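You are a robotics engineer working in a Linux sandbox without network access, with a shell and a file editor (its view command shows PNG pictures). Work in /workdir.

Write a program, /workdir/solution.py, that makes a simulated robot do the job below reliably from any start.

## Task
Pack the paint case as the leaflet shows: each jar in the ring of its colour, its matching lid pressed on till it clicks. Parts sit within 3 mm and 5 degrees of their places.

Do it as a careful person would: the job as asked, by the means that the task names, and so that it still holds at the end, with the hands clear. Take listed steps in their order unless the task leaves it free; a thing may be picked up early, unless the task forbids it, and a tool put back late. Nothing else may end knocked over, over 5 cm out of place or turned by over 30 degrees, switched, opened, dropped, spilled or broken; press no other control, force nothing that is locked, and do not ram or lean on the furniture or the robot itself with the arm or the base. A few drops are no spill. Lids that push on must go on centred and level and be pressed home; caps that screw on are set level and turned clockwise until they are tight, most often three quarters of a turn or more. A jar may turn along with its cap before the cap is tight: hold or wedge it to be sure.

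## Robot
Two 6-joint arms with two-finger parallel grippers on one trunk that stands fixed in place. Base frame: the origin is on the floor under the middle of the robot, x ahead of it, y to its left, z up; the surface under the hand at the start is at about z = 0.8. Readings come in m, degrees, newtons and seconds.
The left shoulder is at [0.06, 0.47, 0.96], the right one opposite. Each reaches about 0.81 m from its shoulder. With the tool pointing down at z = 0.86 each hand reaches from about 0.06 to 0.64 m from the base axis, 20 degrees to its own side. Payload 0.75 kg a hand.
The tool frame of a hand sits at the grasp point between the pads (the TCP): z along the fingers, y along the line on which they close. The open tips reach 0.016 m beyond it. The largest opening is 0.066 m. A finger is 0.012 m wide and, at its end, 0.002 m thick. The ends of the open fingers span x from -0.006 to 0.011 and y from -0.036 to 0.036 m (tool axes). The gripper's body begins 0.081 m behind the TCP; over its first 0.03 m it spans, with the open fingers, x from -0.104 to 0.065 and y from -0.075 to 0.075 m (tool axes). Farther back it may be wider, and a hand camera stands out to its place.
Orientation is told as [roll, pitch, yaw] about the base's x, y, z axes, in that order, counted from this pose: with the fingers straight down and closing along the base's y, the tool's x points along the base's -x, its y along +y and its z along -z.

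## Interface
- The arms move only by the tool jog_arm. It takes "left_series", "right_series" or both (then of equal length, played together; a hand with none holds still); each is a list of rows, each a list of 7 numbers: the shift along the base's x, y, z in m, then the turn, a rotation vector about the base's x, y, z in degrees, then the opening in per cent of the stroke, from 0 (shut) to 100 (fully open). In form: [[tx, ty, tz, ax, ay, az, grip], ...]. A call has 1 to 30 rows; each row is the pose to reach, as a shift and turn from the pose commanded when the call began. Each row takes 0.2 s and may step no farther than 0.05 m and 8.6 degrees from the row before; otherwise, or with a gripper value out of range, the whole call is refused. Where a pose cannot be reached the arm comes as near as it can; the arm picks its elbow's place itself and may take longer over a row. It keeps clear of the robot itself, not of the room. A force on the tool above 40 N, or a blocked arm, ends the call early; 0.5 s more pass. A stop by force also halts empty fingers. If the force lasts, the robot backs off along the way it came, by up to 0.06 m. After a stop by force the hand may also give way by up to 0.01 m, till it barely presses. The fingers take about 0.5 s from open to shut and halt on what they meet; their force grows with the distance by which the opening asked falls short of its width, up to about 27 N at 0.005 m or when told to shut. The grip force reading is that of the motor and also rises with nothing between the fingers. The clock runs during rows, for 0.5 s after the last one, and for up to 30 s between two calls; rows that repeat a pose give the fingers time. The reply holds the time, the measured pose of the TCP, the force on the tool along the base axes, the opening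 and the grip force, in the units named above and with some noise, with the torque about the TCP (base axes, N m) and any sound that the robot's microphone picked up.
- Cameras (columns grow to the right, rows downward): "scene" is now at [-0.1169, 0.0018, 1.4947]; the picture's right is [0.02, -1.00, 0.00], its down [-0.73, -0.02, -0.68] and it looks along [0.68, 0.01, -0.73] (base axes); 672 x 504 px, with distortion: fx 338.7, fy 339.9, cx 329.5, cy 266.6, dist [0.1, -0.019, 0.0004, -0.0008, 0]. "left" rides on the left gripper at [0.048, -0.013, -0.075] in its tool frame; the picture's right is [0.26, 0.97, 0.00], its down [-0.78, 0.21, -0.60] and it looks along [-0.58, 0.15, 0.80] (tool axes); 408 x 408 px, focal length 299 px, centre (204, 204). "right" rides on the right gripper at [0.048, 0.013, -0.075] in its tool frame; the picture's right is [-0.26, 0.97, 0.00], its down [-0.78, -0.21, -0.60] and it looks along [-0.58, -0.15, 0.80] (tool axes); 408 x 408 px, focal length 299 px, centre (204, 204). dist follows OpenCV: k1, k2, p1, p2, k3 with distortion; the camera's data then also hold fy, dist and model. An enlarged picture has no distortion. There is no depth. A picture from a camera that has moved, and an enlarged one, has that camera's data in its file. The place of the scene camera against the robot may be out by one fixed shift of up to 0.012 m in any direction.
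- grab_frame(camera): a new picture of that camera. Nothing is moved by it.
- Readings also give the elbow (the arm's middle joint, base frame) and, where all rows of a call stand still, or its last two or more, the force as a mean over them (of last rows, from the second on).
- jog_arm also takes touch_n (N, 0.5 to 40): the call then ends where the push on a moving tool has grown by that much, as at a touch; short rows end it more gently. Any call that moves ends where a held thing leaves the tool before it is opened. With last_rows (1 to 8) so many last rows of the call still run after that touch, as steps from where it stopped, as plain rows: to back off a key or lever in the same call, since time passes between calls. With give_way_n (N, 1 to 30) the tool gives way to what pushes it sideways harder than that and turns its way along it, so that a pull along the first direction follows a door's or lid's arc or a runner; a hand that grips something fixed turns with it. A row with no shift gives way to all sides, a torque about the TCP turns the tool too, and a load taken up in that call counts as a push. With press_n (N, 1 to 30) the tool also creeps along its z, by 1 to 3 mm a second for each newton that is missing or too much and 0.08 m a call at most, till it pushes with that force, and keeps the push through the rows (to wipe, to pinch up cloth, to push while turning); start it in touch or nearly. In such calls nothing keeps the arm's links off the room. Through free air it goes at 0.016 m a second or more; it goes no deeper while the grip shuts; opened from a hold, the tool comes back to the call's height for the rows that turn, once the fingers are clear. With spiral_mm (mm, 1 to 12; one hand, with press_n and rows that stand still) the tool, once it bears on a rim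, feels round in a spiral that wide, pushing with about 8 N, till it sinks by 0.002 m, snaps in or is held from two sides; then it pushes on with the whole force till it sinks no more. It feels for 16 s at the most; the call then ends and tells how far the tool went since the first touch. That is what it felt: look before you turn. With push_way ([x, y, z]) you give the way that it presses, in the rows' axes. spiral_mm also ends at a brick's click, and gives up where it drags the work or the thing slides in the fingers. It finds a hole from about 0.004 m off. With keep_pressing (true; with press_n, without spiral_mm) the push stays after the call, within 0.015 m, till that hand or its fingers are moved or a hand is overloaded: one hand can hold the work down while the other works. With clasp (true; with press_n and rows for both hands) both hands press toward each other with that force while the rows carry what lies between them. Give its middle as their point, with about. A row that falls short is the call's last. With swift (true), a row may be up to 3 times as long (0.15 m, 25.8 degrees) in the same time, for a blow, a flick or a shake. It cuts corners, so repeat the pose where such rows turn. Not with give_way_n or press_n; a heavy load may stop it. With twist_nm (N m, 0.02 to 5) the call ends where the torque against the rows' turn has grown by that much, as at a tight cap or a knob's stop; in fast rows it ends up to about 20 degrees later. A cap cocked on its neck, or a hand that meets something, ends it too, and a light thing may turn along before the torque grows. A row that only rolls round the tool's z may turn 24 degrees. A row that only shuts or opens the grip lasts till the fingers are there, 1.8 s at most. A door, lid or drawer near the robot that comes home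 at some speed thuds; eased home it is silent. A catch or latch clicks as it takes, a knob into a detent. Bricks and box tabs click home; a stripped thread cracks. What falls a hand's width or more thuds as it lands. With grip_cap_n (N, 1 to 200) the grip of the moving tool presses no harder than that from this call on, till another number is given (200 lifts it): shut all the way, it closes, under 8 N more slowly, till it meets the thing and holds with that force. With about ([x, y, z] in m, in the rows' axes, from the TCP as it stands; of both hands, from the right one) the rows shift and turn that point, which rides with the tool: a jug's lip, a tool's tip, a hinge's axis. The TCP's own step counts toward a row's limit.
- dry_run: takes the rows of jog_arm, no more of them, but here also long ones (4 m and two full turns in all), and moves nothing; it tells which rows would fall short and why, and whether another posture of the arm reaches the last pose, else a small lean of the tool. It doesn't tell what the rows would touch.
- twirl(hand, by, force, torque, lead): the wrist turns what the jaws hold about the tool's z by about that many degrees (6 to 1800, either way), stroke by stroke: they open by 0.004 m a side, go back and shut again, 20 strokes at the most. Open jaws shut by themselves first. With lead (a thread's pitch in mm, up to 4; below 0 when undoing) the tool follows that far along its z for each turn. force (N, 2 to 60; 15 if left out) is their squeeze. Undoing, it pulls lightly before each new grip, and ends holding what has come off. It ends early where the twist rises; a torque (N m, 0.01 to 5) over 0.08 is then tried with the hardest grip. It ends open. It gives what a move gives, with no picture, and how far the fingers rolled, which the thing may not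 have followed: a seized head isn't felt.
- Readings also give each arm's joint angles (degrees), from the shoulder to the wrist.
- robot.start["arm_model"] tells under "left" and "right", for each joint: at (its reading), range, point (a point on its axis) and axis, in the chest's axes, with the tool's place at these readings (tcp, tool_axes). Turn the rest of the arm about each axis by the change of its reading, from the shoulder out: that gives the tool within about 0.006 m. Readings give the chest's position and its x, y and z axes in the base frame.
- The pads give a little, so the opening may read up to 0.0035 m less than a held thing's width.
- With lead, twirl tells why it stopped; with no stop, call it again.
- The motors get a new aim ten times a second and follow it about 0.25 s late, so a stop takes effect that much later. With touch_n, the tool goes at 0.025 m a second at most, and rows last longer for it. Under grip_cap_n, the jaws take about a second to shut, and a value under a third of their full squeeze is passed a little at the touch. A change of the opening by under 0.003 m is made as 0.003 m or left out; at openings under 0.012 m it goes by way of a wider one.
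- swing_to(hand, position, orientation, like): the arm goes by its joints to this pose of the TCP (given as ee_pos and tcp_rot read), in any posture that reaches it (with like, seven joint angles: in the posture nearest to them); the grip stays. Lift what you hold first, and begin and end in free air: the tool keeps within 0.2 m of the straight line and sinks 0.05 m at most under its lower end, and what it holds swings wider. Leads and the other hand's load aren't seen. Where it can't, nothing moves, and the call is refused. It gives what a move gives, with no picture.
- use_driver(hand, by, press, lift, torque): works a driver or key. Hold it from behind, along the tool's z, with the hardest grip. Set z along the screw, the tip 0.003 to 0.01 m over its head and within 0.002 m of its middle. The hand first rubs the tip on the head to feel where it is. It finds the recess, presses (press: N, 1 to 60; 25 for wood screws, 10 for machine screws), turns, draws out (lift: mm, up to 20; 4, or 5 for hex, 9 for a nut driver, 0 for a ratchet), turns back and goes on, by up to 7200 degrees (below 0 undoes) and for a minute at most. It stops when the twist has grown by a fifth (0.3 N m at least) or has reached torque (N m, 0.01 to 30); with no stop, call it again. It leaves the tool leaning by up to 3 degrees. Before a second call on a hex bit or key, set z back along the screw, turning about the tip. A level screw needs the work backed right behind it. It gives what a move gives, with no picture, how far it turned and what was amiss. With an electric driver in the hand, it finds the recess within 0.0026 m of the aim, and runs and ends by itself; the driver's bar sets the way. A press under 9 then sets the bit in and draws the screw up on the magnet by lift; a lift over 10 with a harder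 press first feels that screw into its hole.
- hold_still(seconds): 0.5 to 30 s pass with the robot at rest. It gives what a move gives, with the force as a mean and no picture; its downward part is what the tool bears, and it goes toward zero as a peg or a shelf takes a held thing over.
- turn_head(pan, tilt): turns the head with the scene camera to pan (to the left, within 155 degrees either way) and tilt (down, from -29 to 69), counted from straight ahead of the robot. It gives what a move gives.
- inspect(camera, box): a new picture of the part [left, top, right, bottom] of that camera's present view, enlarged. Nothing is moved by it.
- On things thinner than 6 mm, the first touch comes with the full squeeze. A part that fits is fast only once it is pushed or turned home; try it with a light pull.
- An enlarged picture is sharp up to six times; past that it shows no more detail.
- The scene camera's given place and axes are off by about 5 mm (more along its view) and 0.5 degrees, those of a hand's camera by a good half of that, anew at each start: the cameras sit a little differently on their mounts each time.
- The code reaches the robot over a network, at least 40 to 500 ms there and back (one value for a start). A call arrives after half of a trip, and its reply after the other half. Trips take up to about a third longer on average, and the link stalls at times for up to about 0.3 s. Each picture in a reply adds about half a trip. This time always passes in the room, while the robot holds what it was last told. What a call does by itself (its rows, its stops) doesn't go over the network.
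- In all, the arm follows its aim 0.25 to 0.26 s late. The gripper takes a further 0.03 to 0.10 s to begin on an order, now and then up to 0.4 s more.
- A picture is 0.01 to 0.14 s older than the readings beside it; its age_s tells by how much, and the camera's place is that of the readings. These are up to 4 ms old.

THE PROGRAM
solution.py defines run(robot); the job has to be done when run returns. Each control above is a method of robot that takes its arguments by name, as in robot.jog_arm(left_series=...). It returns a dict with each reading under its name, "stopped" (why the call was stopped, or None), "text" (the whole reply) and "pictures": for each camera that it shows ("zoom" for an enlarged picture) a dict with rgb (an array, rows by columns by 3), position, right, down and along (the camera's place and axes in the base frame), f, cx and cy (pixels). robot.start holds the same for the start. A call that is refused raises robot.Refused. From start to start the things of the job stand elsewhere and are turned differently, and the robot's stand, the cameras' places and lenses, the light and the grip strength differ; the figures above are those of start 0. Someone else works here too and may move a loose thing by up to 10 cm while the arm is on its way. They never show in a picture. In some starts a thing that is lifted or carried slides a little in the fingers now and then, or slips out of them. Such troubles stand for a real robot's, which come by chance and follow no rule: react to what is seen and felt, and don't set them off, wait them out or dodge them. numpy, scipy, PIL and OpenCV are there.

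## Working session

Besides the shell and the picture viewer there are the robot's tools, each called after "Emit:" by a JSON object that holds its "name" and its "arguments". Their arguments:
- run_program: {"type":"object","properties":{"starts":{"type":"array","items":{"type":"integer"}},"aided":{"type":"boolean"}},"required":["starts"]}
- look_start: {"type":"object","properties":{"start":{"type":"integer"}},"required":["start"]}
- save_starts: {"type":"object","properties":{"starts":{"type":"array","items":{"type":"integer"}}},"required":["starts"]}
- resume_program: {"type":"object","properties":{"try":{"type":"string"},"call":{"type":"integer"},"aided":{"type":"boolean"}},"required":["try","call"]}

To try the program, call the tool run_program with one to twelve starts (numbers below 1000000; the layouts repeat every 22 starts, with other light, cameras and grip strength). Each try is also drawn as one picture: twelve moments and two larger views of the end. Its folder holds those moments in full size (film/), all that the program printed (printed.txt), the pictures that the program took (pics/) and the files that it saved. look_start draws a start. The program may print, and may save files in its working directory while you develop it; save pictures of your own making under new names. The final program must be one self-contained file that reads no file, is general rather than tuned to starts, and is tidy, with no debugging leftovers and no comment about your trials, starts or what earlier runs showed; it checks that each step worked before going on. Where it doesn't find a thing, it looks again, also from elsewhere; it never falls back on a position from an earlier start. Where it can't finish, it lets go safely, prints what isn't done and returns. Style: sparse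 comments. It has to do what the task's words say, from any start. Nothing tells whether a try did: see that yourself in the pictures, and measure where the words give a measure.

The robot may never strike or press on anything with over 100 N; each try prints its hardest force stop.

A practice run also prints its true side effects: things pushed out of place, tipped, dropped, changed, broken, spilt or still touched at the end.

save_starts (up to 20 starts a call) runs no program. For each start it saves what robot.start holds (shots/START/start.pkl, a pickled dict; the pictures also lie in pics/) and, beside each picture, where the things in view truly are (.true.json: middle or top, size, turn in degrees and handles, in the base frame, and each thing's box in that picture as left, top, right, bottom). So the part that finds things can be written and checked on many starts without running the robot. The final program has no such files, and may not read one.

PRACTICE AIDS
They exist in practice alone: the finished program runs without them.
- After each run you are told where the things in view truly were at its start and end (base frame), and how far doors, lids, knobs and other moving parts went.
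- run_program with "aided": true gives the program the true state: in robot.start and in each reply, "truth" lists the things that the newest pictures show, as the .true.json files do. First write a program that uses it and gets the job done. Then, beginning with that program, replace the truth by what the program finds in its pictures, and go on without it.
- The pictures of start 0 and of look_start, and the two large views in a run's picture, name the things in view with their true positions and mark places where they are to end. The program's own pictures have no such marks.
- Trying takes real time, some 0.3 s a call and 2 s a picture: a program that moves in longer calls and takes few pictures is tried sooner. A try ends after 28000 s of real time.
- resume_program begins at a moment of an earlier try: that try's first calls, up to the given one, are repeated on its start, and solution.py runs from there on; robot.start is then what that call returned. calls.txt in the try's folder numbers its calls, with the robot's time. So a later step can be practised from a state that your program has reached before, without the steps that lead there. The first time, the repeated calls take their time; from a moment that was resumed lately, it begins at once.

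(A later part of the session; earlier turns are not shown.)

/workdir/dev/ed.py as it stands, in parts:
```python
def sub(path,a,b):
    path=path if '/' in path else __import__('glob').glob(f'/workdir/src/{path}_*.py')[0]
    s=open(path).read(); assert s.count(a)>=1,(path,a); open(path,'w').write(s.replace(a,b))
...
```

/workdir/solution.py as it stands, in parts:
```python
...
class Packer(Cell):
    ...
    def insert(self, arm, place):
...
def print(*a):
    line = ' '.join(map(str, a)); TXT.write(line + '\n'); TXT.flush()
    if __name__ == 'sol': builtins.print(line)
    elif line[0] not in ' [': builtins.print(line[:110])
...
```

```bash
cd /workdir; python3 - <<'EOF'
import sys; sys.path.insert(0,'/workdir/dev')
from ed import sub
sub('j','self.mishaps = Trouble, robot.Refused, np.linalg.LinAlgError','self.mishaps = Trouble, robot.Refused, ValueError, IndexError, cv2.error')
EOF
python3 -c "import numpy as np; print(np.__version__, issubclass(np.linalg.LinAlgError, ValueError))"; ./build.sh final; python3 dev/unused.py; wc solution.py; grep -n -E "trace|note\(|print\(|open\(" solution.py; cat src/a_geom.py src/c_models.py
```

```text
2.3.5 True
unused def run
stored never loaded set()
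undefined set()
long [] lines 2103
  2103  13570 101824 solution.py
33:    sine, cosine = np.linalg.norm(v), (np.trace(R) - 1) / 2
890:        self.note(pose(rz(yaw) @ ry(pitch) @ rx(roll) @ DOWN, reply[self.name + '_ee_pos']))
892:    def note(self, reading):
1995:            print(trouble)
2010:            print(trouble)
2102:            print(trouble)
2103:    print('Not done: ' + ', '.join(packer.undone()) if packer.undone() else 'The case is packed.')
"""Packs the paint case: two dividers, four tools, six jars and their lids."""
import copy
import functools
import itertools

import cv2
import numpy as np
from scipy.spatial import ConvexHull

MM = 1e-3
DEG = np.pi / 180
TABLE = 0.8
BOARD = 8 * MM
UP = np.array([0.0, 0.0, 1.0])


class Trouble(Exception):
    """A step did not work; the hands are in a state from which it can be tried again."""


# ---------------------------------------------------------------- poses

def unit(v):
    return v / (np.linalg.norm(v, axis=-1, keepdims=True) + 1e-12)


def rot(v):
    return cv2.Rodrigues(np.asarray(v, float))[0]


def rotvec(R):
    v = np.array([R[2, 1] - R[1, 2], R[0, 2] - R[2, 0], R[1, 0] - R[0, 1]]) / 2
    sine, cosine = np.linalg.norm(v), (np.trace(R) - 1) / 2
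    if sine < 1e-6:
        return v if cosine > 0 else cv2.Rodrigues(np.ascontiguousarray(R))[0].ravel()
    return v * np.arctan2(sine, cosine) / sine


def rx(a):
    return rot([a, 0, 0])


def ry(a):
    return rot([0, a, 0])


def rz(a):
    return rot([0, 0, a])


def pose(R=None, p=(0, 0, 0)):
    T = np.eye(4)
    if R is not None:
        T[:3, :3] = R
    T[:3, 3] = p
    return T


def inv(T):
    return pose(T[:3, :3].T, -T[:3, :3].T @ T[:3, 3])


def carry(T, X):
    return X @ T[:3, :3].T + T[:3, 3]


def twist(d):
    return pose(rot(d[3:]), d[:3])


def untwist(T):
    return np.r_[T[:3, 3], rotvec(T[:3, :3])]


def adjoint(T):
    A = np.zeros((6, 6))
    A[:3, :3] = A[3:, 3:] = T[:3, :3]
    A[:3, 3:] = np.cross(np.eye(3), T[:3, 3]) @ T[:3, :3]
    return A


def shifted(T, d):
    T = T.copy()
    T[..., :3, 3] += d
    return T


def raised(T, dz):
    return shifted(T, UP * dz)


def between(A, B, s):
    turn = rotvec(B[:3, :3] @ A[:3, :3].T)
    return pose(rot(turn * s) @ A[:3, :3], A[:3, 3] + (B[:3, 3] - A[:3, 3]) * s)


def gap(A, B):
    return np.linalg.norm(A[:3, 3] - B[:3, 3]), np.linalg.norm(rotvec(A[:3, :3].T @ B[:3, :3]))


def aligning(a, b):
    """The smallest rotation that takes direction a to direction b."""
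    axis = np.cross(a, b)
    return rot(unit(axis) * np.arctan2(np.linalg.norm(axis), a @ b))


def tilt(T):
    return np.arccos(np.clip(T[2, 2], -1, 1))


def heading(v):
    return np.arctan2(v[1], v[0])


def wrap(a):
    return (a + np.pi) % (2 * np.pi) - np.pi


def spread(shift, turn):
    return np.diag(np.r_[np.broadcast_to(shift, 3), np.broadcast_to(turn, 3)] ** 2)


def ramp(x, lo, hi):
    return np.clip((x - lo) / (hi - lo), 0, 1)


# The case's frame: x along it toward the compartments, y away from its label; in mm.
RIM, FLOOR, INSERT, GROOVE = 35, 9, 24.5, 3.6
RINGS = {'white': (-120, 32), 'yellow': (-62, 32), 'red': (-4, 32),
         'green': (-120, -32), 'blue': (-62, -32), 'black': (-4, -32)}
BAYS = {'muller': (62, 35), 'bottle': (124, 35), 'cup': (62, -35), 'soap': (124, -35)}
CROSSING = 93


def case_shape():
    s = Shape(2.5 * MM)
    X, Y, Z = np.eye(3)
    for colour, at in RINGS.items():
        s.lathe([(27, INSERT, 'grey', 1, 0), (25, INSERT, colour, 1, 1), (19.2, INSERT, 'any', 0, 0),
                 (18.6, INSERT)], at, solid=False)
    s.block((-160, -75, 0), (160, 75, FLOOR)).block((-152, -67, 0), (26, 67, INSERT))
    s.block((-160, -75, 0), (-152, 75, RIM)).block((26, -67, 0), (30, 67, RIM)).block((156, -75, 0), (160, 75, RIM))
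    for v in (-1, 1):
        s.block((-160, min(71 * v, 75 * v), 0), (160, max(71 * v, 75 * v), RIM))
        s.line((-160, 75 * v, RIM), (160, 75 * v, RIM), Z, Y * v, 'beech')
        s.line((160 * v, -75, RIM), (160 * v, 75, RIM), Z, X * v, 'beech')
        s.line((-152, 67 * v, INSERT), (26, 67 * v, INSERT), Z, -Y * v, 'grey', 'beech', .5, convex=False)
        s.line((-150, 67 * v, RIM), (24, 67 * v, RIM), Z, -Y * v, 'beech')
        s.line((-63 + 89 * v, -65, RIM), (-63 + 89 * v, 65, RIM), Z, -X * v, 'beech')
        for w in (-1, 1):
            s.line((160 * w, 75 * v, 2), (160 * w, 75 * v, RIM), X * w, Y * v, 'beech', weight=.3)
            u0, u1, far = CROSSING + GROOVE * w, CROSSING + 59 * w, 160 if w > 0 else -160
            s.block((min(u0, far), min(67 * v, 71 * v), 0), (max(u0, far), max(67 * v, 71 * v), RIM))
            s.line((u0, 67 * v, RIM), (u1, 67 * v, RIM), Z, -Y * v, 'beech')
            s.line((u0, 67 * v, FLOOR), (u1, 67 * v, FLOOR), Z, -Y * v, 'beech', weight=.5, convex=False)
            s.line((u0, 67 * v, RIM), (u0, 71 * v, RIM), Z, -X * w, 'beech')
            s.line((u0, 67 * v, FLOOR + 2), (u0, 67 * v, RIM), -Y * v, -X * w, 'beech', weight=.5)
            v0, v1, u2 = GROOVE * v, 67 * v, CROSSING + 63 * w
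            s.block((min(u1, u2), min(v0, v1), 0), (max(u1, u2), max(v0, v1), RIM))
            s.line((u1, v0, RIM), (u1, v1, RIM), Z, -X * w, 'beech')
            s.line((u1, v0, FLOOR), (u1, v1, FLOOR), Z, -X * w, 'beech', weight=.5, convex=False)
            s.line((u1, v0, RIM), (u2, v0, RIM), Z, -Y * v, 'beech')
            s.line((u1, v0, FLOOR + 2), (u1, v0, RIM), -X * w, -Y * v, 'beech', weight=.5)
    return s.done()


def divider_shape(length, paint, top, notch_up):
    s = Shape()
    X, Y, Z = np.eye(3)
    h, t, notch, face = length / 2, 2.82, 3.9, 1 if notch_up else -1
    mouth, back = 20 + 20 * face, 20 - 20 * face
    s.block((-notch, -t, min(20, back)), (notch, t, max(20, back)), paint)
    for u in (-1, 1):
        s.block((min(u * notch, u * h), -t, 0), (max(u * notch, u * h), t, 40), paint)
        s.line((-h, t * u, back), (h, t * u, back), -Z * face, Y * u, paint)
        s.line((-notch, t * u, 20), (notch, t * u, 20), Z * face, Y * u, paint)
        s.line((u * h, -t, back), (u * h, t, back), -Z * face, X * u, paint)
        s.line((u * h, -t, mouth), (u * h, t, mouth), Z * face, X * u, paint)
        s.line((u * notch, -t, mouth), (u * notch, t, mouth), Z * face, -X * u, paint)
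        for v in (-1, 1):
            s.line((u * notch, t * v, mouth), (u * h, t * v, mouth), Z * face, Y * v, paint)
            s.line((u * h, t * v, 0), (u * h, t * v, 40), X * u, Y * v, paint, weight=.4)
            s.line((u * notch, t * v, 20), (u * notch, t * v, mouth), -X * u, Y * v, paint, weight=.4)
    return s.done().topped(top)


def jar_shape(c):
    return Shape().lathe([(0, 0, c, 1, 0), (17, 0, c, .3, 0), (17.9, 1, c, .4, 0), (17.9, 36, c, 1, 0),
                          (16.1, 37.9, 'neck', 1, 1), (16.1, 45.5, 'neck', 1, 0), (15.6, 46, 'neck', 1, 0),
                          (13.7, 46, c, 1, .3 if c == 'white' else 1), (0, 46)]).done()


def lid_shape(c):
    top = {'yellow': 'lemon', 'black': 'jet'}.get(c, c)
    return Shape().lathe([(0, 0, c, 1, 0), (18.85, 0, c, .4, .5), (18.85, 11.6, c, 1, .1), (18, 12.6, top, 1, .65),
                          (0, 12.6)]).done()


def muller_shape():
    return Shape().lathe([(r, z, 'teal', 1, 0) for r, z in (
        (0, 0), (21.3, 0), (22.6, 1.5), (22.6, 11.4), (11, 26.9), (11, 52.2), (13.8, 57.7), (14.6, 62), (13.7, 66.5),
        (11.5, 70.8), (8, 73.1), (0, 73.1))]).done()


def bottle_shape():
    body = [(0, 0, .5), (20, 0, .3), (21.4, 2, .4), (21.2, 50, 1), (19.9, 54, 1), (15.6, 60, 1), (9, 66, 1)]
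    return Shape().lathe([(r, z, 'amber', trust, 0) for r, z, trust in body] + [
        (9, 70, 'black', 1, 0), (10.8, 70, 'black', 1, 1), (10.8, 85.2, 'black', 1, 0), (9.8, 86.2, 'black', 1, 0),
        (0, 86.2)]).done()


def cup_shape():
    return Shape().lathe([(0, 0, 'china', 1, 0), (20.5, 0, 'china', .6, 0), (21.5, 1.5, 'china', .7, 0),
                          (23, 55, 'white', 1, 1), (20, 55, 'any', 1, 1), (19.9, 50)]).done()


def soap_shape():
    return Shape(rounding=2.8 * MM).block((-21, -21, 0), (21, 21, 58), 'pink', edges=True).done()


def mill_shape():
    return Shape(4 * MM).lathe([(0, 0, 'pine', 1, 0), (64, 0, 'pine', 1, 0), (64, 12, 'pine', 1, 0),
                                (40, 12.1, 'any', 0, 0), (40, 36, 'any', 0, 0), (57.5, 45, 'white', 1, 0),
                                (33, 45.1, 'any', 0, 0), (32, 80, 'any', 0, 0), (28, 80.1, 'any', 0, 0),
                                (28, 112, 'amber', .5, 0), (16, 112.1, 'any', 0, 0), (16, 170, 'any', 0, 0),
                                (0, 170)]).done()


def rack_shape():
    s = Shape(5 * MM)
    for k in range(6):
        s.block((-119, -97 + 34.5 * k, 90), (119, -75.5 + 34.5 * k, 100), 'birch', edges=True)
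    for u in (-112, 98):
        s.block((u, -97, 0), (u + 14, 97, 90), 'birch', edges=True)
    return s.done()


# A finger in the tool's frame, y counted from its pad: rows of z, least and most x, least and most y.
FINGER = np.array([(16, -1.2, 8.6, 0, 1.7), (-35, -19.5, 19.5, 4, 23.5)])
KNUCKLE = np.array([(-37, -18, 20, 5, 24), (-45, -20, 26, 6, 28), (-56, -21, 27, 6, 29), (-80, -21, 20, 6, 29)])
HAND = [((-32, -75, -104), (34, 75, -79)), ((34, -26, -98), (66, 26, -70)), ((-112, -24, -140), (-55, 24, -86)),
        ((-55, -26, -215), (34, 26, -104))]
PINCH, FINGERTIP = np.array([3.7, 0, 11]) * MM, np.array([3.7, 0, 16]) * MM


def corners(rows, side, width):
    return np.array([(x, side * (width / MM / 2 + y), z) for z, *rest in rows for x in rest[:2] for y in rest[2:]])


def finger_shape(width):
    s = Shape()
    for side in (-1, 1):
        s.hull(corners(FINGER, side, width)).hull(corners(KNUCKLE, side, width))
        b, _, a, c, B, D, A, C = corners([FINGER[0], (-35, -19.1, 19.2, 4.8, 22.8)], side, width)
        inward, near, far = np.array([0, -side, 0]), unit(np.cross(A - a, C - a)), unit(np.cross(B - b, D - b))
        near, far, out = near * np.sign(near[0]), -far * np.sign(far[0]), unit(np.cross(C - c, D - c))
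        s.line(c, C, near, out * np.sign(out[1]) * side, 'black').line(b, B, far, inward, 'black')
        s.line(a, b, UP, inward, 'black').line(a, c, UP, near, 'black')
    return s.done()


def solid(boxes):
    s = Shape(6 * MM)
    for lo, hi in boxes:
        s.block(lo, hi, 'black', edges=True)
    return s.done()


HAND_SHAPE = solid(HAND)
LINK_SHAPE = solid([((-35, -35, -20), (35, 35, 320))])


def hand_points(width):
    """Points on the outside of the gripper, the fingertips' first."""
    rows = [FINGER[0] + (FINGER[1] - FINGER[0]) * s for s in (0, .1, .22, .36, .52, .74, 1)] + list(KNUCKLE[1:3])
    rings = [corners([row], side, width) for row in rows for side in (-1, 1)]
    rings += [(ring + ring[[1, 3, 0, 2]]) / 2 for ring in rings[4:]]
    faces = [np.array(list(itertools.product(*(np.linspace(a, b, int((b - a) / 18) + 2) for a, b in zip(lo, hi)))))
             for lo, hi in HAND]
    faces = [f[(f[:, 2] == hi[2]) | ((f[:, 0] == lo[0]) | (f[:, 0] == hi[0])) & (abs(f[:, 1]) == hi[1])]
             for f, (lo, hi) in zip(faces, HAND)]
    return np.vstack(rings + faces) * MM
```

```bash
cd /workdir; cp solution.py /tmp/final_035.py; rm -rf /tmp/src_035; cp -r src /tmp/src_035; md5sum solution.py
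```

```text
8987920882f9ad69f9ad1446c74d1adf  solution.py
```

Emit:
{"name": "run_program", "arguments": {"starts": [2002,2003,2004,2005,2006,2007,2008,2009,2010,2011,2012], "aided": false}}

```text
start 2002: the program ran to its end; ended at 989 s after 677 calls; force stops 0; side effects: none; picture: runs/035_start2002/film.png
truly, at the start (base frame, m): beech paint case middle [0.47, -0.001, 0.817], turned -96.0 degrees; white pigment jar middle [0.47, 0.384, 0.831], turned -90.0 degrees; yellow pigment jar middle [0.57, 0.323, 0.831], turned -31.0 degrees; red pigment jar middle [0.54, 0.456, 0.831], turned -90.0 degrees; green pigment jar middle [0.603, 0.256, 0.826], turned 166.0 degrees; blue pigment jar middle [0.481, 0.487, 0.831], turned 134.0 degrees; black pigment jar middle [0.526, 0.388, 0.831], turned 139.0 degrees; pale divider middle [0.5, -0.275, 0.828], turned -90.0 degrees; dark divider middle [0.55, -0.275, 0.828], turned -90.0 degrees; teal stone muller middle [0.522, -0.451, 0.841], turned 79.0 degrees; brown binder bottle middle [0.37, -0.243, 0.851], turned -89.0 degrees; white mixing cup middle [0.454, -0.394, 0.836], turned 92.0 degrees; pink brush soap middle [0.459, -0.274, 0.837], turned 171.0 degrees; white jar lid middle [0.395, 0.502, 0.812], turned 68.0 degrees; yellow jar lid middle [0.392, 0.363, 0.814], turned 127.0 degrees; red jar lid middle [0.47, 0.24, 0.814], turned -90.0 degrees
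truly, at the end (base frame, m): beech paint case middle [0.47, -0.001, 0.817], turned -96.0 degrees; white pigment jar middle [0.514, 0.115, 0.832], turned -136.0 degrees; yellow pigment jar middle [0.507, 0.058, 0.832], turned -67.0 degrees; red pigment jar middle [0.502, 0.0, 0.832], turned -116.0 degrees; green pigment jar middle [0.45, 0.122, 0.832], turned 63.0 degrees; blue pigment jar middle [0.444, 0.065, 0.832], turned 89.0 degrees; black pigment jar middle [0.438, 0.008, 0.832], turned 113.0 degrees; pale divider middle [0.46, -0.094, 0.829], turned -96.0 degrees; dark divider middle [0.46, -0.093, 0.829], turned 174.0 degrees; teal stone muller middle [0.498, -0.065, 0.845], turned -176.0 degrees; brown binder bottle middle [0.492, -0.13, 0.852], turned -86.0 degrees; white mixing cup middle [0.428, -0.058, 0.837], turned 136.0 degrees; pink brush soap middle [0.422, -0.12, 0.838], turned -96.0 degrees; white jar lid middle [0.514, 0.115, 0.852], turned -53.0 degrees; yellow jar lid middle [0.507, 0.058, 0.852], turned 81.0 degrees; red jar lid middle [0.502, 0.0, 0.852], turned -139.0 degrees
The case is packed.

start 2003: the program ran to its end; ended at 1382 s after 752 calls; force stops 0; side effects: none; picture: runs/035_start2003/film.png
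truly, at the start (base frame, m): beech paint case middle [0.421, 0.057, 0.817], turned -94.0 degrees; white pigment jar middle [0.411, 0.435, 0.831], turned -87.0 degrees; yellow pigment jar middle [0.503, 0.333, 0.831], turned -81.0 degrees; red pigment jar middle [0.506, 0.522, 0.831], turned -4.0 degrees; green pigment jar middle [0.54, 0.268, 0.827], turned 81.0 degrees; blue pigment jar middle [0.407, 0.507, 0.831], turned -87.0 degrees; black pigment jar middle [0.475, 0.418, 0.831], turned 8.0 degrees; pale divider middle [0.45, -0.225, 0.828], turned -90.0 degrees; dark divider middle [0.5, -0.225, 0.828], turned -90.0 degrees; teal stone muller middle [0.509, -0.402, 0.84], turned -107.0 degrees; brown binder bottle middle [0.328, -0.218, 0.851], turned -86.0 degrees; white mixing cup middle [0.351, -0.356, 0.836], turned 56.0 degrees; pink brush soap middle [0.385, -0.243, 0.837], turned 1.0 degrees; white jar lid middle [0.316, 0.504, 0.814], turned 3.0 degrees; yellow jar lid middle [0.345, 0.359, 0.814], turned -87.0 degrees; red jar lid middle [0.418, 0.291, 0.814], turned -87.0 degrees
truly, at the end (base frame, m): beech paint case middle [0.42, 0.057, 0.817], turned -95.0 degrees; white pigment jar middle [0.461, 0.174, 0.832], turned -132.0 degrees; yellow pigment jar middle [0.457, 0.117, 0.832], turned -106.0 degrees; red pigment jar middle [0.452, 0.059, 0.832], turned -68.0 degrees; green pigment jar middle [0.397, 0.179, 0.832], turned 11.0 degrees; blue pigment jar middle [0.392, 0.122, 0.832], turned -129.0 degrees; black pigment jar middle [0.388, 0.064, 0.832], turned -37.0 degrees; pale divider middle [0.412, -0.036, 0.829], turned -95.0 degrees; dark divider middle [0.412, -0.036, 0.829], turned 175.0 degrees; teal stone muller middle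 [0.449, -0.009, 0.845], turned 39.0 degrees; brown binder bottle middle [0.444, -0.071, 0.852], turned -81.0 degrees; white mixing cup middle [0.379, -0.003, 0.837], turned 81.0 degrees; pink brush soap middle [0.374, -0.065, 0.838], turned 85.0 degrees; white jar lid middle [0.461, 0.174, 0.852], turned -46.0 degrees; yellow jar lid middle [0.457, 0.117, 0.852], turned -132.0 degrees; red jar lid middle [0.452, 0.059, 0.852], turned -81.0 degrees
the pale divider is caught on the way down
The case is packed.

start 2004: the program ran to its end; ended at 865 s after 582 calls; force stops 0; side effects: none; picture: runs/035_start2004/film.png
truly, at the start (base frame, m): beech paint case middle [0.356, -0.051, 0.817], turned -101.0 degrees; white pigment jar middle [0.37, 0.334, 0.831], turned -90.0 degrees; yellow pigment jar middle [0.469, 0.249, 0.831], turned 169.0 degrees; red pigment jar middle [0.46, 0.401, 0.831], turned 55.0 degrees; green pigment jar middle [0.471, 0.189, 0.831], turned -150.0 degrees; blue pigment jar middle [0.37, 0.406, 0.831], turned -90.0 degrees; black pigment jar middle [0.44, 0.334, 0.831], turned -90.0 degrees; pale divider middle [0.422, -0.348, 0.828], turned -91.0 degrees; dark divider middle [0.472, -0.349, 0.828], turned -91.0 degrees; teal stone muller middle [0.372, -0.454, 0.844], turned -49.0 degrees; brown binder bottle middle [0.368, -0.264, 0.851], turned -91.0 degrees; white mixing cup middle [0.237, -0.311, 0.822], turned -101.0 degrees; pink brush soap middle [0.294, -0.466, 0.837], turned 36.0 degrees; white jar lid middle [0.296, 0.446, 0.814], turned 162.0 degrees; yellow jar lid middle [0.3, 0.262, 0.814], turned -90.0 degrees; red jar lid middle [0.37, 0.19, 0.814], turned -90.0 degrees
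truly, at the end (base frame, m): beech paint case middle [0.356, -0.051, 0.817], turned -101.0 degrees; white pigment jar middle [0.41, 0.062, 0.832], turned -130.0 degrees; yellow pigment jar middle [0.399, 0.005, 0.832], turned 147.0 degrees; red pigment jar middle [0.388, -0.052, 0.832], turned 35.0 degrees; green pigment jar middle [0.347, 0.074, 0.832], turned 169.0 degrees; blue pigment jar middle [0.336, 0.017, 0.832], turned -130.0 degrees; black pigment jar middle [0.325, -0.04, 0.832], turned -141.0 degrees; pale divider middle [0.339, -0.143, 0.829], turned -101.0 degrees; dark divider middle [0.339, -0.142, 0.829], turned 169.0 degrees; teal stone muller middle [0.378, -0.118, 0.845], turned 1.0 degrees; brown binder bottle middle [0.367, -0.18, 0.852], turned -82.0 degrees; white mixing cup middle [0.31, -0.106, 0.837], turned -59.0 degrees; pink brush soap middle [0.298, -0.167, 0.838], turned 79.0 degrees; white jar lid middle [0.41, 0.062, 0.852], turned 23.0 degrees; yellow jar lid middle [0.399, 0.005, 0.852], turned -21.0 degrees; red jar lid middle [0.388, -0.052, 0.852], turned -134.0 degrees
The case is packed.

start 2005: the program ran to its end; ended at 2320 s after 1337 calls; force stops 0; side effects: pc soap on the floor; picture: runs/035_start2005/film.png
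truly, at the start (base frame, m): beech paint case middle [0.478, 0.053, 0.817], turned -88.0 degrees; white pigment jar middle [0.478, 0.424, 0.831], turned -141.0 degrees; yellow pigment jar middle [0.613, 0.362, 0.818], turned 93.0 degrees; red pigment jar middle [0.547, 0.54, 0.831], turned -70.0 degrees; green pigment jar middle [0.54, 0.29, 0.831], turned -90.0 degrees; blue pigment jar middle [0.473, 0.525, 0.831], turned -102.0 degrees; black pigment jar middle [0.613, 0.45, 0.818], turned -87.0 degrees; pale divider middle [0.494, -0.233, 0.828], turned -85.0 degrees; dark divider middle [0.544, -0.229, 0.828], turned -85.0 degrees; teal stone muller middle [0.526, -0.356, 0.844], turned -85.0 degrees; brown binder bottle middle [0.431, -0.158, 0.851], turned -37.0 degrees; white mixing cup middle [0.356, -0.365, 0.832], turned -43.0 degrees; pink brush soap middle [0.35, -0.271, 0.834], turned -83.0 degrees; white jar lid middle [0.384, 0.501, 0.814], turned 24.0 degrees; yellow jar lid middle [0.373, 0.373, 0.814], turned -93.0 degrees; red jar lid middle [0.441, 0.303, 0.814], turned -110.0 degrees
truly, at the end (base frame, m): beech paint case middle [0.482, 0.053, 0.817], turned -86.0 degrees; white pigment jar middle [0.506, 0.175, 0.832], turned -177.0 degrees; yellow pigment jar middle [0.51, 0.117, 0.832], turned 47.0 degrees; red pigment jar middle [0.514, 0.059, 0.832], turned -121.0 degrees; green pigment jar middle [0.442, 0.171, 0.832], turned -109.0 degrees; blue pigment jar middle [0.446, 0.112, 0.832], turned -148.0 degrees; black pigment jar middle [0.449, 0.055, 0.832], turned -8.0 degrees; pale divider middle [0.487, -0.04, 0.829], turned -86.0 degrees; dark divider middle [0.488, -0.04, 0.829], turned -176.0 degrees; teal stone muller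 middle [0.52, -0.008, 0.845], turned -21.0 degrees; brown binder bottle middle [0.523, -0.068, 0.852], turned -23.0 degrees; white mixing cup middle [0.449, -0.012, 0.837], turned -140.0 degrees; white jar lid middle [0.506, 0.175, 0.852], turned -22.0 degrees; yellow jar lid middle [0.51, 0.117, 0.852], turned -139.0 degrees; red jar lid middle [0.514, 0.059, 0.852], turned -165.0 degrees; green jar lid middle [0.442, 0.171, 0.852], turned -113.0 degrees
the soap is caught on the way down
the soap is caught on the way down
the soap is not to be seen
the soap is not to be seen
the soap is not to be seen
the soap is not to be seen
the soap is not to be seen
the soap is not to be seen
the soap is not to be seen
the soap is not to be seen
the soap is not to be seen
the soap is not to be seen
the soap has not stayed where it was set down
the soap was not found
the soap was not found
the soap was not found
the soap was not found
the soap was not found
the soap was not found
the soap was not found
the soap was not found
Not done: soap

start 2006: the program ran to its end; ended at 990 s after 658 calls; force stops 0; side effects: none; picture: runs/035_start2006/film.png
truly, at the start (base frame, m): beech paint case middle [0.516, -0.08, 0.817], turned -90.0 degrees; white pigment jar middle [0.535, 0.335, 0.831], turned -92.0 degrees; yellow pigment jar middle [0.603, 0.261, 0.831], turned -92.0 degrees; red pigment jar middle [0.607, 0.405, 0.831], turned -92.0 degrees; green pigment jar middle [0.629, 0.19, 0.831], turned 133.0 degrees; blue pigment jar middle [0.537, 0.407, 0.831], turned -92.0 degrees; black pigment jar middle [0.633, 0.325, 0.831], turned -22.0 degrees; pale divider middle [0.569, -0.356, 0.828], turned -90.0 degrees; dark divider middle [0.619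, -0.356, 0.828], turned -90.0 degrees; teal stone muller middle [0.45, -0.405, 0.844], turned 137.0 degrees; brown binder bottle middle [0.489, -0.307, 0.851], turned -90.0 degrees; white mixing cup middle [0.4, -0.52, 0.828], turned -103.0 degrees; pink brush soap middle [0.525, -0.39, 0.837], turned -148.0 degrees; white jar lid middle [0.43, 0.406, 0.813], turned 166.0 degrees; yellow jar lid middle [0.463, 0.265, 0.814], turned -92.0 degrees; red jar lid middle [0.531, 0.191, 0.814], turned -92.0 degrees
truly, at the end (base frame, m): beech paint case middle [0.516, -0.08, 0.817], turned -90.0 degrees; white pigment jar middle [0.547, 0.04, 0.832], turned -93.0 degrees; yellow pigment jar middle [0.548, -0.017, 0.832], turned -153.0 degrees; red pigment jar middle [0.548, -0.076, 0.832], turned -71.0 degrees; green pigment jar middle [0.484, 0.041, 0.832], turned 122.0 degrees; blue pigment jar middle [0.484, -0.017, 0.832], turned -102.0 degrees; black pigment jar middle [0.484, -0.075, 0.832], turned -42.0 degrees; pale divider middle [0.516, -0.173, 0.829], turned 90.0 degrees; dark divider middle [0.516, -0.173, 0.829], turned 180.0 degrees; teal stone muller middle [0.552, -0.142, 0.845], turned 157.0 degrees; brown binder bottle middle [0.551, -0.205, 0.852], turned -80.0 degrees; white mixing cup middle [0.481, -0.142, 0.837], turned -163.0 degrees; pink brush soap middle [0.481, -0.203, 0.838], turned -90.0 degrees; white jar lid middle [0.547, 0.04, 0.852], turned -34.0 degrees; yellow jar lid middle [0.548, -0.017, 0.852], turned -30.0 degrees; red jar lid middle [0.548, -0.076, 0.852], turned -92.0 degrees
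The case is packed.

start 2007: the program ran to its end; ended at 1285 s after 771 calls; force stops 0; side effects: none; picture: runs/035_start2007/film.png
truly, at the start (base frame, m): beech paint case middle [0.45, 0.058, 0.817], turned -96.0 degrees; white pigment jar middle [0.42, 0.434, 0.831], turned -90.0 degrees; yellow pigment jar middle [0.49, 0.362, 0.831], turned -90.0 degrees; red pigment jar middle [0.539, 0.546, 0.827], turned 118.0 degrees; green pigment jar middle [0.49, 0.29, 0.831], turned -90.0 degrees; blue pigment jar middle [0.441, 0.493, 0.831], turned 20.0 degrees; black pigment jar middle [0.521, 0.426, 0.831], turned 171.0 degrees; pale divider middle [0.436, -0.231, 0.828], turned -90.0 degrees; dark divider middle [0.486, -0.231, 0.828], turned -90.0 degrees; teal stone muller middle [0.502, -0.385, 0.844], turned 135.0 degrees; brown binder bottle middle [0.341, -0.165, 0.851], turned 175.0 degrees; white mixing cup middle [0.355, -0.386, 0.836], turned 107.0 degrees; pink brush soap middle [0.394, -0.238, 0.837], turned -179.0 degrees; white jar lid middle [0.321, 0.543, 0.811], turned 171.0 degrees; yellow jar lid middle [0.331, 0.369, 0.814], turned -156.0 degrees; red jar lid middle [0.42, 0.29, 0.814], turned -90.0 degrees
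truly, at the end (base frame, m): beech paint case middle [0.45, 0.058, 0.817], turned -96.0 degrees; white pigment jar middle [0.493, 0.174, 0.832], turned -128.0 degrees; yellow pigment jar middle [0.487, 0.116, 0.832], turned -115.0 degrees; red pigment jar middle [0.482, 0.059, 0.832], turned 64.0 degrees; green pigment jar middle [0.431, 0.18, 0.832], turned -126.0 degrees; blue pigment jar middle [0.424, 0.123, 0.832], turned -27.0 degrees; black pigment jar middle [0.418, 0.065, 0.832], turned 104.0 degrees; pale divider middle [0.44, -0.035, 0.829], turned 84.0 degrees; dark divider middle [0.439, -0.035, 0.829], turned 174.0 degrees; teal stone muller middle [0.478, -0.008, 0.845], turned -170.0 degrees; brown binder bottle middle [0.471, -0.07, 0.852], turned 169.0 degrees; white mixing cup middle [0.409, -0.001, 0.837], turned 121.0 degrees; pink brush soap middle [0.402, -0.063, 0.838], turned -96.0 degrees; white jar lid middle [0.493, 0.174, 0.852], turned 5.0 degrees; yellow jar lid middle [0.487, 0.116, 0.852], turned 133.0 degrees; red jar lid middle [0.482, 0.059, 0.852], turned -147.0 degrees
The case is packed.

start 2008: the program ran to its end; ended at 1129 s after 662 calls; force stops 0; side effects: none; picture: runs/035_start2008/film.png
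truly, at the start (base frame, m): beech paint case middle [0.38, 0.01, 0.817], turned -90.0 degrees; white pigment jar middle [0.37, 0.384, 0.831], turned -90.0 degrees; yellow pigment jar middle [0.44, 0.312, 0.831], turned -90.0 degrees; red pigment jar middle [0.463, 0.51, 0.827], turned -144.0 degrees; green pigment jar middle [0.49, 0.424, 0.827], turned -78.0 degrees; blue pigment jar middle [0.342, 0.461, 0.831], turned -49.0 degrees; black pigment jar middle [0.43, 0.41, 0.831], turned -5.0 degrees; pale divider middle [0.4, -0.275, 0.828], turned -90.0 degrees; dark divider middle [0.45, -0.275, 0.828], turned -90.0 degrees; teal stone muller middle [0.438, -0.403, 0.844], turned 67.0 degrees; brown binder bottle middle [0.33, -0.198, 0.851], turned 144.0 degrees; white mixing cup middle [0.3, -0.432, 0.836], turned -67.0 degrees; pink brush soap middle [0.307, -0.299, 0.837], turned 11.0 degrees; white jar lid middle [0.264, 0.452, 0.813], turned 54.0 degrees; yellow jar lid middle [0.293, 0.323, 0.814], turned 106.0 degrees; red jar lid middle [0.311, 0.217, 0.814], turned 81.0 degrees
truly, at the end (base frame, m): beech paint case middle [0.38, 0.01, 0.817], turned -90.0 degrees; white pigment jar middle [0.411, 0.13, 0.832], turned -129.0 degrees; yellow pigment jar middle [0.411, 0.072, 0.832], turned -120.0 degrees; red pigment jar middle [0.412, 0.015, 0.832], turned 86.0 degrees; green pigment jar middle [0.349, 0.13, 0.832], turned -127.0 degrees; blue pigment jar middle [0.348, 0.073, 0.832], turned -101.0 degrees; black pigment jar middle [0.348, 0.015, 0.832], turned -66.0 degrees; pale divider middle [0.38, -0.083, 0.829], turned -90.0 degrees; dark divider middle [0.38, -0.083, 0.829], turned 180.0 degrees; teal stone muller middle [0.414,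 -0.053, 0.845], turned 108.0 degrees; brown binder bottle middle [0.416, -0.114, 0.852], turned 144.0 degrees; white mixing cup middle [0.344, -0.053, 0.837], turned -16.0 degrees; pink brush soap middle [0.346, -0.115, 0.838], turned 90.0 degrees; white jar lid middle [0.411, 0.13, 0.852], turned -69.0 degrees; yellow jar lid middle [0.411, 0.072, 0.852], turned 97.0 degrees; red jar lid middle [0.412, 0.015, 0.852], turned 91.0 degrees
the white lid has to be taken in another way
the blue lid has to be taken in another way
The case is packed.

start 2009: the program ran to its end; ended at 1018 s after 649 calls; force stops 0; side effects: none; picture: runs/035_start2009/film.png
truly, at the start (base frame, m): beech paint case middle [0.409, 0.054, 0.817], turned -82.0 degrees; white pigment jar middle [0.37, 0.434, 0.831], turned -90.0 degrees; yellow pigment jar middle [0.471, 0.354, 0.831], turned 161.0 degrees; red pigment jar middle [0.431, 0.522, 0.831], turned -128.0 degrees; green pigment jar middle [0.513, 0.277, 0.818], turned 94.0 degrees; blue pigment jar middle [0.337, 0.526, 0.831], turned -68.0 degrees; black pigment jar middle [0.466, 0.414, 0.831], turned 8.0 degrees; pale divider middle [0.4, -0.225, 0.828], turned -90.0 degrees; dark divider middle [0.45, -0.225, 0.828], turned -90.0 degrees; teal stone muller middle [0.388, -0.4, 0.841], turned -124.0 degrees; brown binder bottle middle [0.351, -0.176, 0.851], turned -1.0 degrees; white mixing cup middle [0.282, -0.355, 0.836], turned -109.0 degrees; pink brush soap middle [0.288, -0.249, 0.837], turned 142.0 degrees; white jar lid middle [0.267, 0.538, 0.812], turned 76.0 degrees; yellow jar lid middle [0.3, 0.362, 0.814], turned -90.0 degrees; red jar lid middle [0.37, 0.29, 0.814], turned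 -90.0 degrees
truly, at the end (base frame, m): beech paint case middle [0.409, 0.054, 0.817], turned -82.0 degrees; white pigment jar middle [0.423, 0.178, 0.832], turned -122.0 degrees; yellow pigment jar middle [0.431, 0.12, 0.832], turned 98.0 degrees; red pigment jar middle [0.439, 0.063, 0.832], turned 178.0 degrees; green pigment jar middle [0.36, 0.169, 0.832], turned 52.0 degrees; blue pigment jar middle [0.368, 0.112, 0.832], turned -129.0 degrees; black pigment jar middle [0.377, 0.054, 0.832], turned -34.0 degrees; pale divider middle [0.421, -0.038, 0.829], turned -82.0 degrees; dark divider middle [0.421, -0.038, 0.829], turned -172.0 degrees; teal stone muller middle [0.451, -0.004, 0.845], turned -24.0 degrees; brown binder bottle middle [0.459, -0.065, 0.852], turned -3.0 degrees; white mixing cup middle [0.382, -0.014, 0.837], turned -71.0 degrees; pink brush soap middle [0.391, -0.074, 0.838], turned -172.0 degrees; white jar lid middle [0.423, 0.178, 0.852], turned 62.0 degrees; yellow jar lid middle [0.431, 0.12, 0.852], turned -121.0 degrees; red jar lid middle [0.439, 0.063, 0.852], turned -140.0 degrees
the white lid has to be taken in another way
the white lid has to be taken in another way
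the white lid is out of reach
The case is packed.

start 2010: the program ran to its end; ended at 815 s after 584 calls; force stops 0; side effects: none; picture: runs/035_start2010/film.png
truly, at the start (base frame, m): beech paint case middle [0.38, 0.01, 0.817], turned -90.0 degrees; white pigment jar middle [0.357, 0.364, 0.831], turned 26.0 degrees; yellow pigment jar middle [0.44, 0.312, 0.831], turned -90.0 degrees; red pigment jar middle [0.427, 0.456, 0.831], turned -89.0 degrees; green pigment jar middle [0.445, 0.206, 0.831], turned -70.0 degrees; blue pigment jar middle [0.37, 0.456, 0.831], turned -90.0 degrees; black pigment jar middle [0.427, 0.399, 0.831], turned -92.0 degrees; pale divider middle [0.388, -0.262, 0.828], turned -86.0 degrees; dark divider middle [0.438, -0.259, 0.828], turned -86.0 degrees; teal stone muller middle [0.458, -0.401, 0.844], turned 155.0 degrees; brown binder bottle middle [0.321, -0.235, 0.851], turned 92.0 degrees; white mixing cup middle [0.276, -0.381, 0.836], turned 82.0 degrees; pink brush soap middle [0.311, -0.303, 0.837], turned -86.0 degrees; white jar lid middle [0.306, 0.482, 0.814], turned -165.0 degrees; yellow jar lid middle [0.3, 0.312, 0.814], turned -90.0 degrees; red jar lid middle [0.376, 0.222, 0.814], turned -167.0 degrees
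truly, at the end (base frame, m): beech paint case middle [0.38, 0.01, 0.817], turned -90.0 degrees; white pigment jar middle [0.412, 0.13, 0.832], turned -5.0 degrees; yellow pigment jar middle [0.412, 0.073, 0.832], turned -121.0 degrees; red pigment jar middle [0.412, 0.015, 0.832], turned -100.0 degrees; green pigment jar middle [0.348, 0.13, 0.832], turned -80.0 degrees; blue pigment jar middle [0.349, 0.072, 0.832], turned -140.0 degrees; black pigment jar middle [0.348, 0.014, 0.832], turned -145.0 degrees; pale divider middle [0.38, -0.084, 0.829], turned -90.0 degrees; dark divider middle [0.38, -0.083, 0.829], turned -180.0 degrees; teal stone muller middle [0.414, -0.054, 0.845], turned -164.0 degrees; brown binder bottle middle [0.415, -0.115, 0.852], turned 92.0 degrees; white mixing cup middle [0.346, -0.052, 0.837], turned 122.0 degrees; pink brush soap middle [0.345, -0.115, 0.838], turned 0.0 degrees; white jar lid middle [0.412, 0.13, 0.852], turned 154.0 degrees; yellow jar lid middle [0.412, 0.073, 0.852], turned -110.0 degrees; red jar lid middle [0.412, 0.015, 0.852], turned 151.0 degrees
The case is packed.

start 2011: the program ran to its end; ended at 944 s after 620 calls; force stops 0; side effects: none; picture: runs/035_start2011/film.png
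truly, at the start (base frame, m): beech paint case middle [0.36, -0.041, 0.817], turned -90.0 degrees; white pigment jar middle [0.383, 0.319, 0.831], turned -89.0 degrees; yellow pigment jar middle [0.472, 0.234, 0.831], turned -125.0 degrees; red pigment jar middle [0.451, 0.392, 0.831], turned -89.0 degrees; green pigment jar middle [0.457, 0.176, 0.831], turned -89.0 degrees; blue pigment jar middle [0.381, 0.391, 0.831], turned -89.0 degrees; black pigment jar middle [0.47, 0.313, 0.831], turned 171.0 degrees; pale divider middle [0.423, -0.311, 0.828], turned -90.0 degrees; dark divider middle [0.473, -0.311, 0.828], turned -90.0 degrees; teal stone muller middle [0.444, -0.436, 0.844], turned -90.0 degrees; brown binder bottle middle [0.294, -0.407, 0.851], turned 11.0 degrees; white mixing cup middle [0.377, -0.437, 0.836], turned -149.0 degrees; pink brush soap middle [0.367, -0.353, 0.837], turned 15.0 degrees; white jar lid middle [0.31, 0.415, 0.814], turned 94.0 degrees; yellow jar lid middle [0.315, 0.245, 0.814], turned -89.0 degrees; red jar lid middle [0.356, 0.181, 0.814], turned -94.0 degrees
truly, at the end (base frame, m): beech paint case middle [0.36, -0.041, 0.817], turned -90.0 degrees; white pigment jar middle [0.391, 0.08, 0.832], turned -106.0 degrees; yellow pigment jar middle [0.391, 0.022, 0.832], turned -155.0 degrees; red pigment jar middle [0.392, -0.036, 0.832], turned -127.0 degrees; green pigment jar middle [0.327, 0.079, 0.832], turned -141.0 degrees; blue pigment jar middle [0.327, 0.021, 0.832], turned -138.0 degrees; black pigment jar middle [0.328, -0.037, 0.832], turned 143.0 degrees; pale divider middle [0.36, -0.134, 0.829], turned -90.0 degrees; dark divider middle [0.36, -0.134, 0.829], turned -180.0 degrees; teal stone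 muller middle [0.395, -0.102, 0.845], turned -39.0 degrees; brown binder bottle middle [0.396, -0.165, 0.852], turned 41.0 degrees; white mixing cup middle [0.325, -0.102, 0.837], turned -78.0 degrees; pink brush soap middle [0.326, -0.165, 0.838], turned 90.0 degrees; white jar lid middle [0.391, 0.08, 0.852], turned 54.0 degrees; yellow jar lid middle [0.391, 0.022, 0.852], turned -17.0 degrees; red jar lid middle [0.392, -0.036, 0.852], turned -36.0 degrees
the right arm was stopped: stopped in row 9 (right hand): the held thing left the tool; the commanded pose is now the measured one
The case is packed.

start 2012: the program ran to its end; ended at 991 s after 593 calls; force stops 0; side effects: none; picture: runs/035_start2012/film.png
truly, at the start (base frame, m): beech paint case middle [0.402, -0.045, 0.817], turned -85.0 degrees; white pigment jar middle [0.383, 0.31, 0.831], turned 138.0 degrees; yellow pigment jar middle [0.459, 0.257, 0.831], turned -86.0 degrees; red pigment jar middle [0.478, 0.42, 0.831], turned -169.0 degrees; green pigment jar middle [0.464, 0.186, 0.831], turned -86.0 degrees; blue pigment jar middle [0.408, 0.395, 0.831], turned 8.0 degrees; black pigment jar middle [0.454, 0.329, 0.831], turned -86.0 degrees; pale divider middle [0.402, -0.329, 0.828], turned -92.0 degrees; dark divider middle [0.452, -0.33, 0.828], turned -92.0 degrees; teal stone muller middle [0.432, -0.468, 0.844], turned 106.0 degrees; brown binder bottle middle [0.331, -0.292, 0.851], turned -14.0 degrees; white mixing cup middle [0.274, -0.465, 0.836], turned 124.0 degrees; pink brush soap middle [0.286, -0.354, 0.837], turned -1.0 degrees; white jar lid middle [0.291, 0.42, 0.814], turned 100.0 degrees; yellow jar lid middle [0.319, 0.248, 0.814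], turned -86.0 degrees; red jar lid middle [0.394, 0.181, 0.814], turned -86.0 degrees
truly, at the end (base frame, m): beech paint case middle [0.402, -0.045, 0.817], turned -85.0 degrees; white pigment jar middle [0.423, 0.077, 0.832], turned 113.0 degrees; yellow pigment jar middle [0.428, 0.02, 0.832], turned -102.0 degrees; red pigment jar middle [0.434, -0.039, 0.832], turned 99.0 degrees; green pigment jar middle [0.359, 0.072, 0.832], turned -110.0 degrees; blue pigment jar middle [0.364, 0.014, 0.832], turned -37.0 degrees; black pigment jar middle [0.37, -0.044, 0.832], turned -100.0 degrees; pale divider middle [0.41, -0.139, 0.829], turned -85.0 degrees; dark divider middle [0.41, -0.138, 0.829], turned -175.0 degrees; teal stone muller middle [0.443, -0.104, 0.845], turned -176.0 degrees; brown binder bottle middle [0.448, -0.167, 0.852], turned -8.0 degrees; white mixing cup middle [0.371, -0.11, 0.837], turned -169.0 degrees; pink brush soap middle [0.378, -0.172, 0.838], turned 95.0 degrees; white jar lid middle [0.423, 0.077, 0.852], turned 58.0 degrees; yellow jar lid middle [0.428, 0.02, 0.852], turned -39.0 degrees; red jar lid middle [0.434, -0.039, 0.852], turned 1.0 degrees
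the right arm was stopped: stopped in row 10 (right hand): the held thing left the tool; the commanded pose is now the measured one
The case is packed.
```

```bash
cd /workdir/runs/035_start2005; ls; ls pics | wc -l; ls pics | head -8; sed -n 1,6p calls.txt | cut -c1-300; wc -l calls.txt; ls film
```

```text
calls.txt
film
film.png
pics
printed.txt
solution.py
1136
000_left.json
000_left.png
000_right.json
000_right.png
000_scene.json
000_scene.png
005_scene.json
005_scene.png
1 3.8 s jog_arm
2 8.6 s jog_arm
3 9.7 s turn_head
4 9.8 s grab_frame
5 10.1 s inspect
6 10.3 s inspect
1337 calls.txt
00_0s.png
01_87s.png
02_149s.png
03_235s.png
04_361s.png
05_564s.png
06_782s.png
07_1018s.png
08_1256s.png
09_1548s.png
10_1936s.png
11_2320s.png
```

View /workdir/runs/035_start2005/film.png

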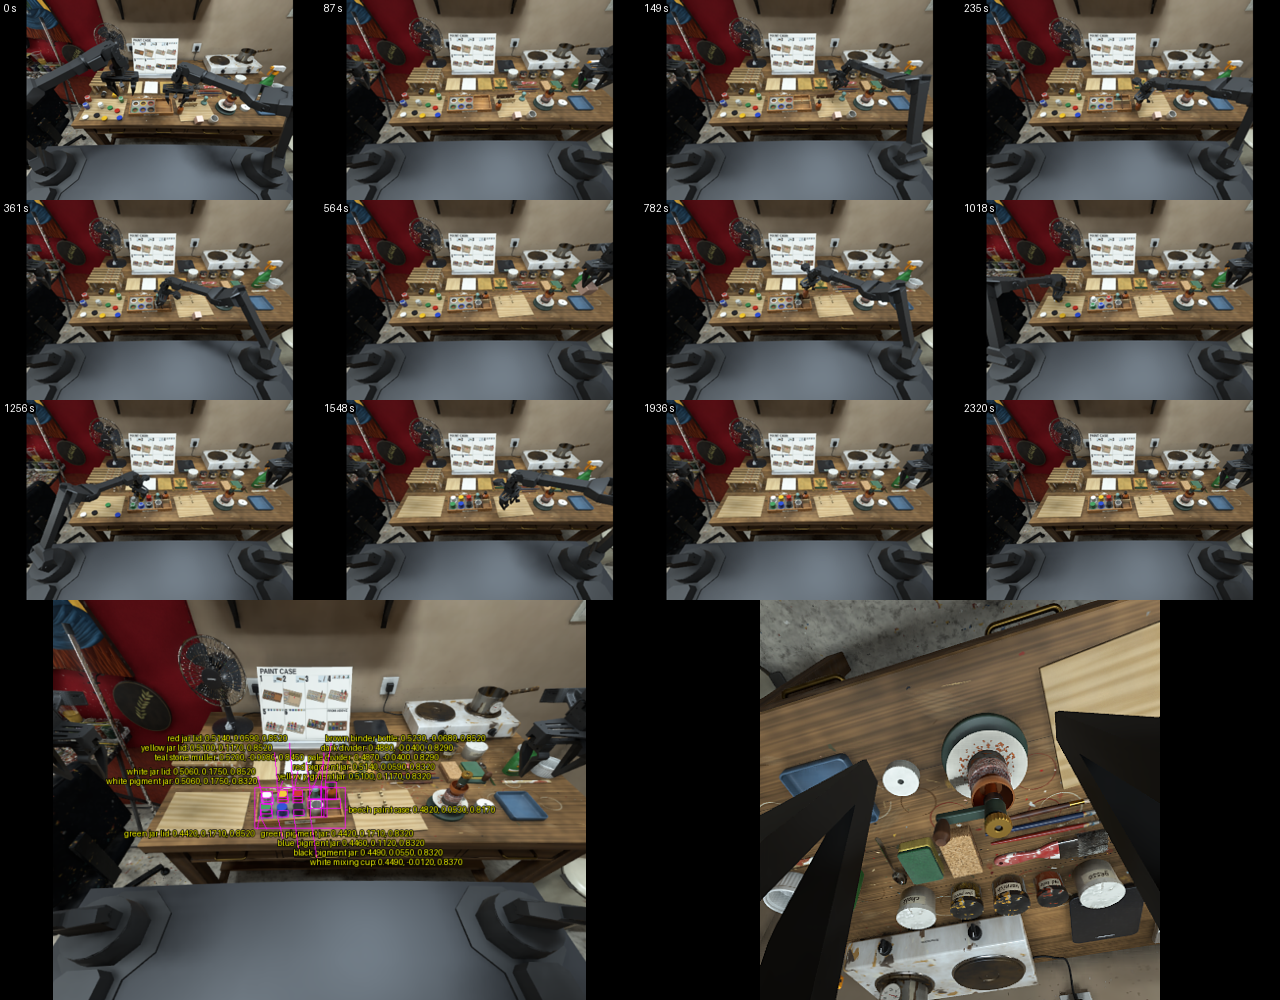

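```bash
cd /workdir/runs/035_start2005; awk '$2>350 && $2<570' calls.txt | awk '{printf "%s:%s:%s ", $1,int($2),substr($4,1,1)} END {print ""}'; cat ../../dev/mont.py; ls pics | grep png | awk -F_ '$1>190 && $1<330' | tr '\n' ' '
```

```text
214:350:j 215:352:j 216:353:j 217:354:j 218:355:j 219:356:j 220:357:j 221:358:j 222:359:j 223:360:j 224:361:j 225:362:j 226:365:j 227:365:g 228:373:j 229:374:j 230:374:g 231:377:j 232:377:g 233:379:j 234:380:j 235:381:j 236:383:j 237:385:j 238:385:g 239:391:j 240:391:g 241:392:i 242:394:j 243:394:g 244:395:i 245:397:j 246:398:j 247:400:j 248:402:j 249:403:j 250:404:j 251:406:j 252:407:j 253:408:j 254:410:j 255:411:j 256:412:j 257:413:j 258:414:j 259:415:j 260:417:j 261:420:j 262:420:g 263:420:i 264:423:j 265:423:g 266:424:i 267:427:j 268:428:j 269:430:j 270:431:j 271:433:j 272:435:j 273:436:j 274:437:j 275:439:j 276:440:j 277:442:j 278:443:j 279:444:j 280:445:j 281:446:j 282:447:j 283:450:j 284:456:j 285:458:j 286:458:g 287:459:i 288:466:j 289:466:i 290:466:i 291:466:i 292:467:i 293:467:i 294:467:i 295:467:i 296:467:i 297:476:j 298:476:g 299:477:i 300:480:j 301:486:j 302:486:i 303:486:i 304:486:i 305:486:i 306:487:i 307:487:i 308:487:i 309:487:i 310:495:j 311:495:g 312:496:i 313:500:j 314:505:j 315:505:i 316:505:i 317:506:i 318:506:i 319:506:i 320:506:i 321:507:i 322:507:i 323:515:j 324:515:g 325:516:i 326:519:j 327:525:j 328:525:i 329:525:i 330:525:i 331:525:i 332:526:i 333:526:i 334:526:i 335:526:i 336:534:j 337:535:g 338:536:i 339:539:j 340:544:j 341:544:i 342:545:i 343:545:i 344:545:i 345:545:i 346:546:i 347:546:i 348:546:i 349:554:j 350:554:g 351:555:i 352:558:j 353:564:j 354:564:i 355:564:i 356:564:i 357:564:i 358:565:i 359:565:i 360:565:i 361:565:i 
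import sys,pickle,cv2,numpy as np
run=sys.argv[1]; L=pickle.load(open(f'/workdir/runs/{run}/log.pkl','rb'))
ims=[]
for a in sys.argv[2:]:
    lo,hi=(map(int,a.split('-')) if '-' in a else (int(a),int(a)))
    for n in range(lo,hi+1):
        if L[n][0] in('grab_frame','inspect'):
            for k,p in L[n][2]['pictures'].items():
                im=p['rgb'][...,::-1].copy(); im=cv2.resize(im,(int(408*im.shape[1]/im.shape[0]),408)); im=im[:, (im.shape[1]-408)//2:][:,:408].copy()
                cv2.putText(im,f'{n} {k}',(4,16),0,.55,(0,255,255),1); ims.append(im)
ims=ims[:12]; w=min(len(ims),4 if len(ims)>6 else 3)
while len(ims)%w: ims.append(ims[0]*0)
cv2.imwrite('/tmp/m.jpg',np.vstack([np.hstack(ims[i:i+w]) for i in range(0,len(ims),w)]),[1,90])
191_right.png 192_zoom.png 194_right.png 195_zoom.png 206_right.png 207_zoom.png 222_right.png 224_right.png 227_right.png 233_right.png 235_right.png 236_zoom.png 239_right.png 240_zoom.png 258_right.png 261_right.png 263_right.png 270_right.png 272_right.png 273_zoom.png 275_right.png 276_zoom.png 295_right.png 296_zoom.png 299_right.png 300_zoom.png 321_right.png 322_zoom.png 324_zoom.png 325_zoom.png 326_zoom.png 327_zoom.png 328_zoom.png 329_zoom.png 
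```

```bash
cd /workdir; cat > dev/mp.py <<'EOF'
"""montage of a run's own pictures:  mp.py RUN lo-hi"""
import sys,glob,cv2,numpy as np,os
run=sys.argv[1]; ims=[]
files=sorted(glob.glob(f'/workdir/runs/{run}/pics/*.png'),key=lambda f:int(os.path.basename(f).split('_')[0]))
for a in sys.argv[2:]:
    lo,hi=(map(int,a.split('-')) if '-' in a else (int(a),int(a)))
    for f in files:
        if lo<=int(os.path.basename(f).split('_')[0])<=hi:
            im=cv2.imread(f); im=cv2.resize(im,(int(408*im.shape[1]/im.shape[0]),408)); im=im[:, (im.shape[1]-408)//2:][:,:408].copy()
            cv2.putText(im,os.path.basename(f)[:-4],(4,16),0,.55,(0,255,255),1); ims.append(im)
ims=ims[:12]; w=min(len(ims),4 if len(ims)>6 else 3)
while len(ims)%w: ims.append(ims[0]*0)
cv2.imwrite('/tmp/m.jpg',np.vstack([np.hstack(ims[i:i+w]) for i in range(0,len(ims),w)]),[1,90])
EOF
python3 dev/mp.py 035_start2005 261-322
```

```text
(no output)
```

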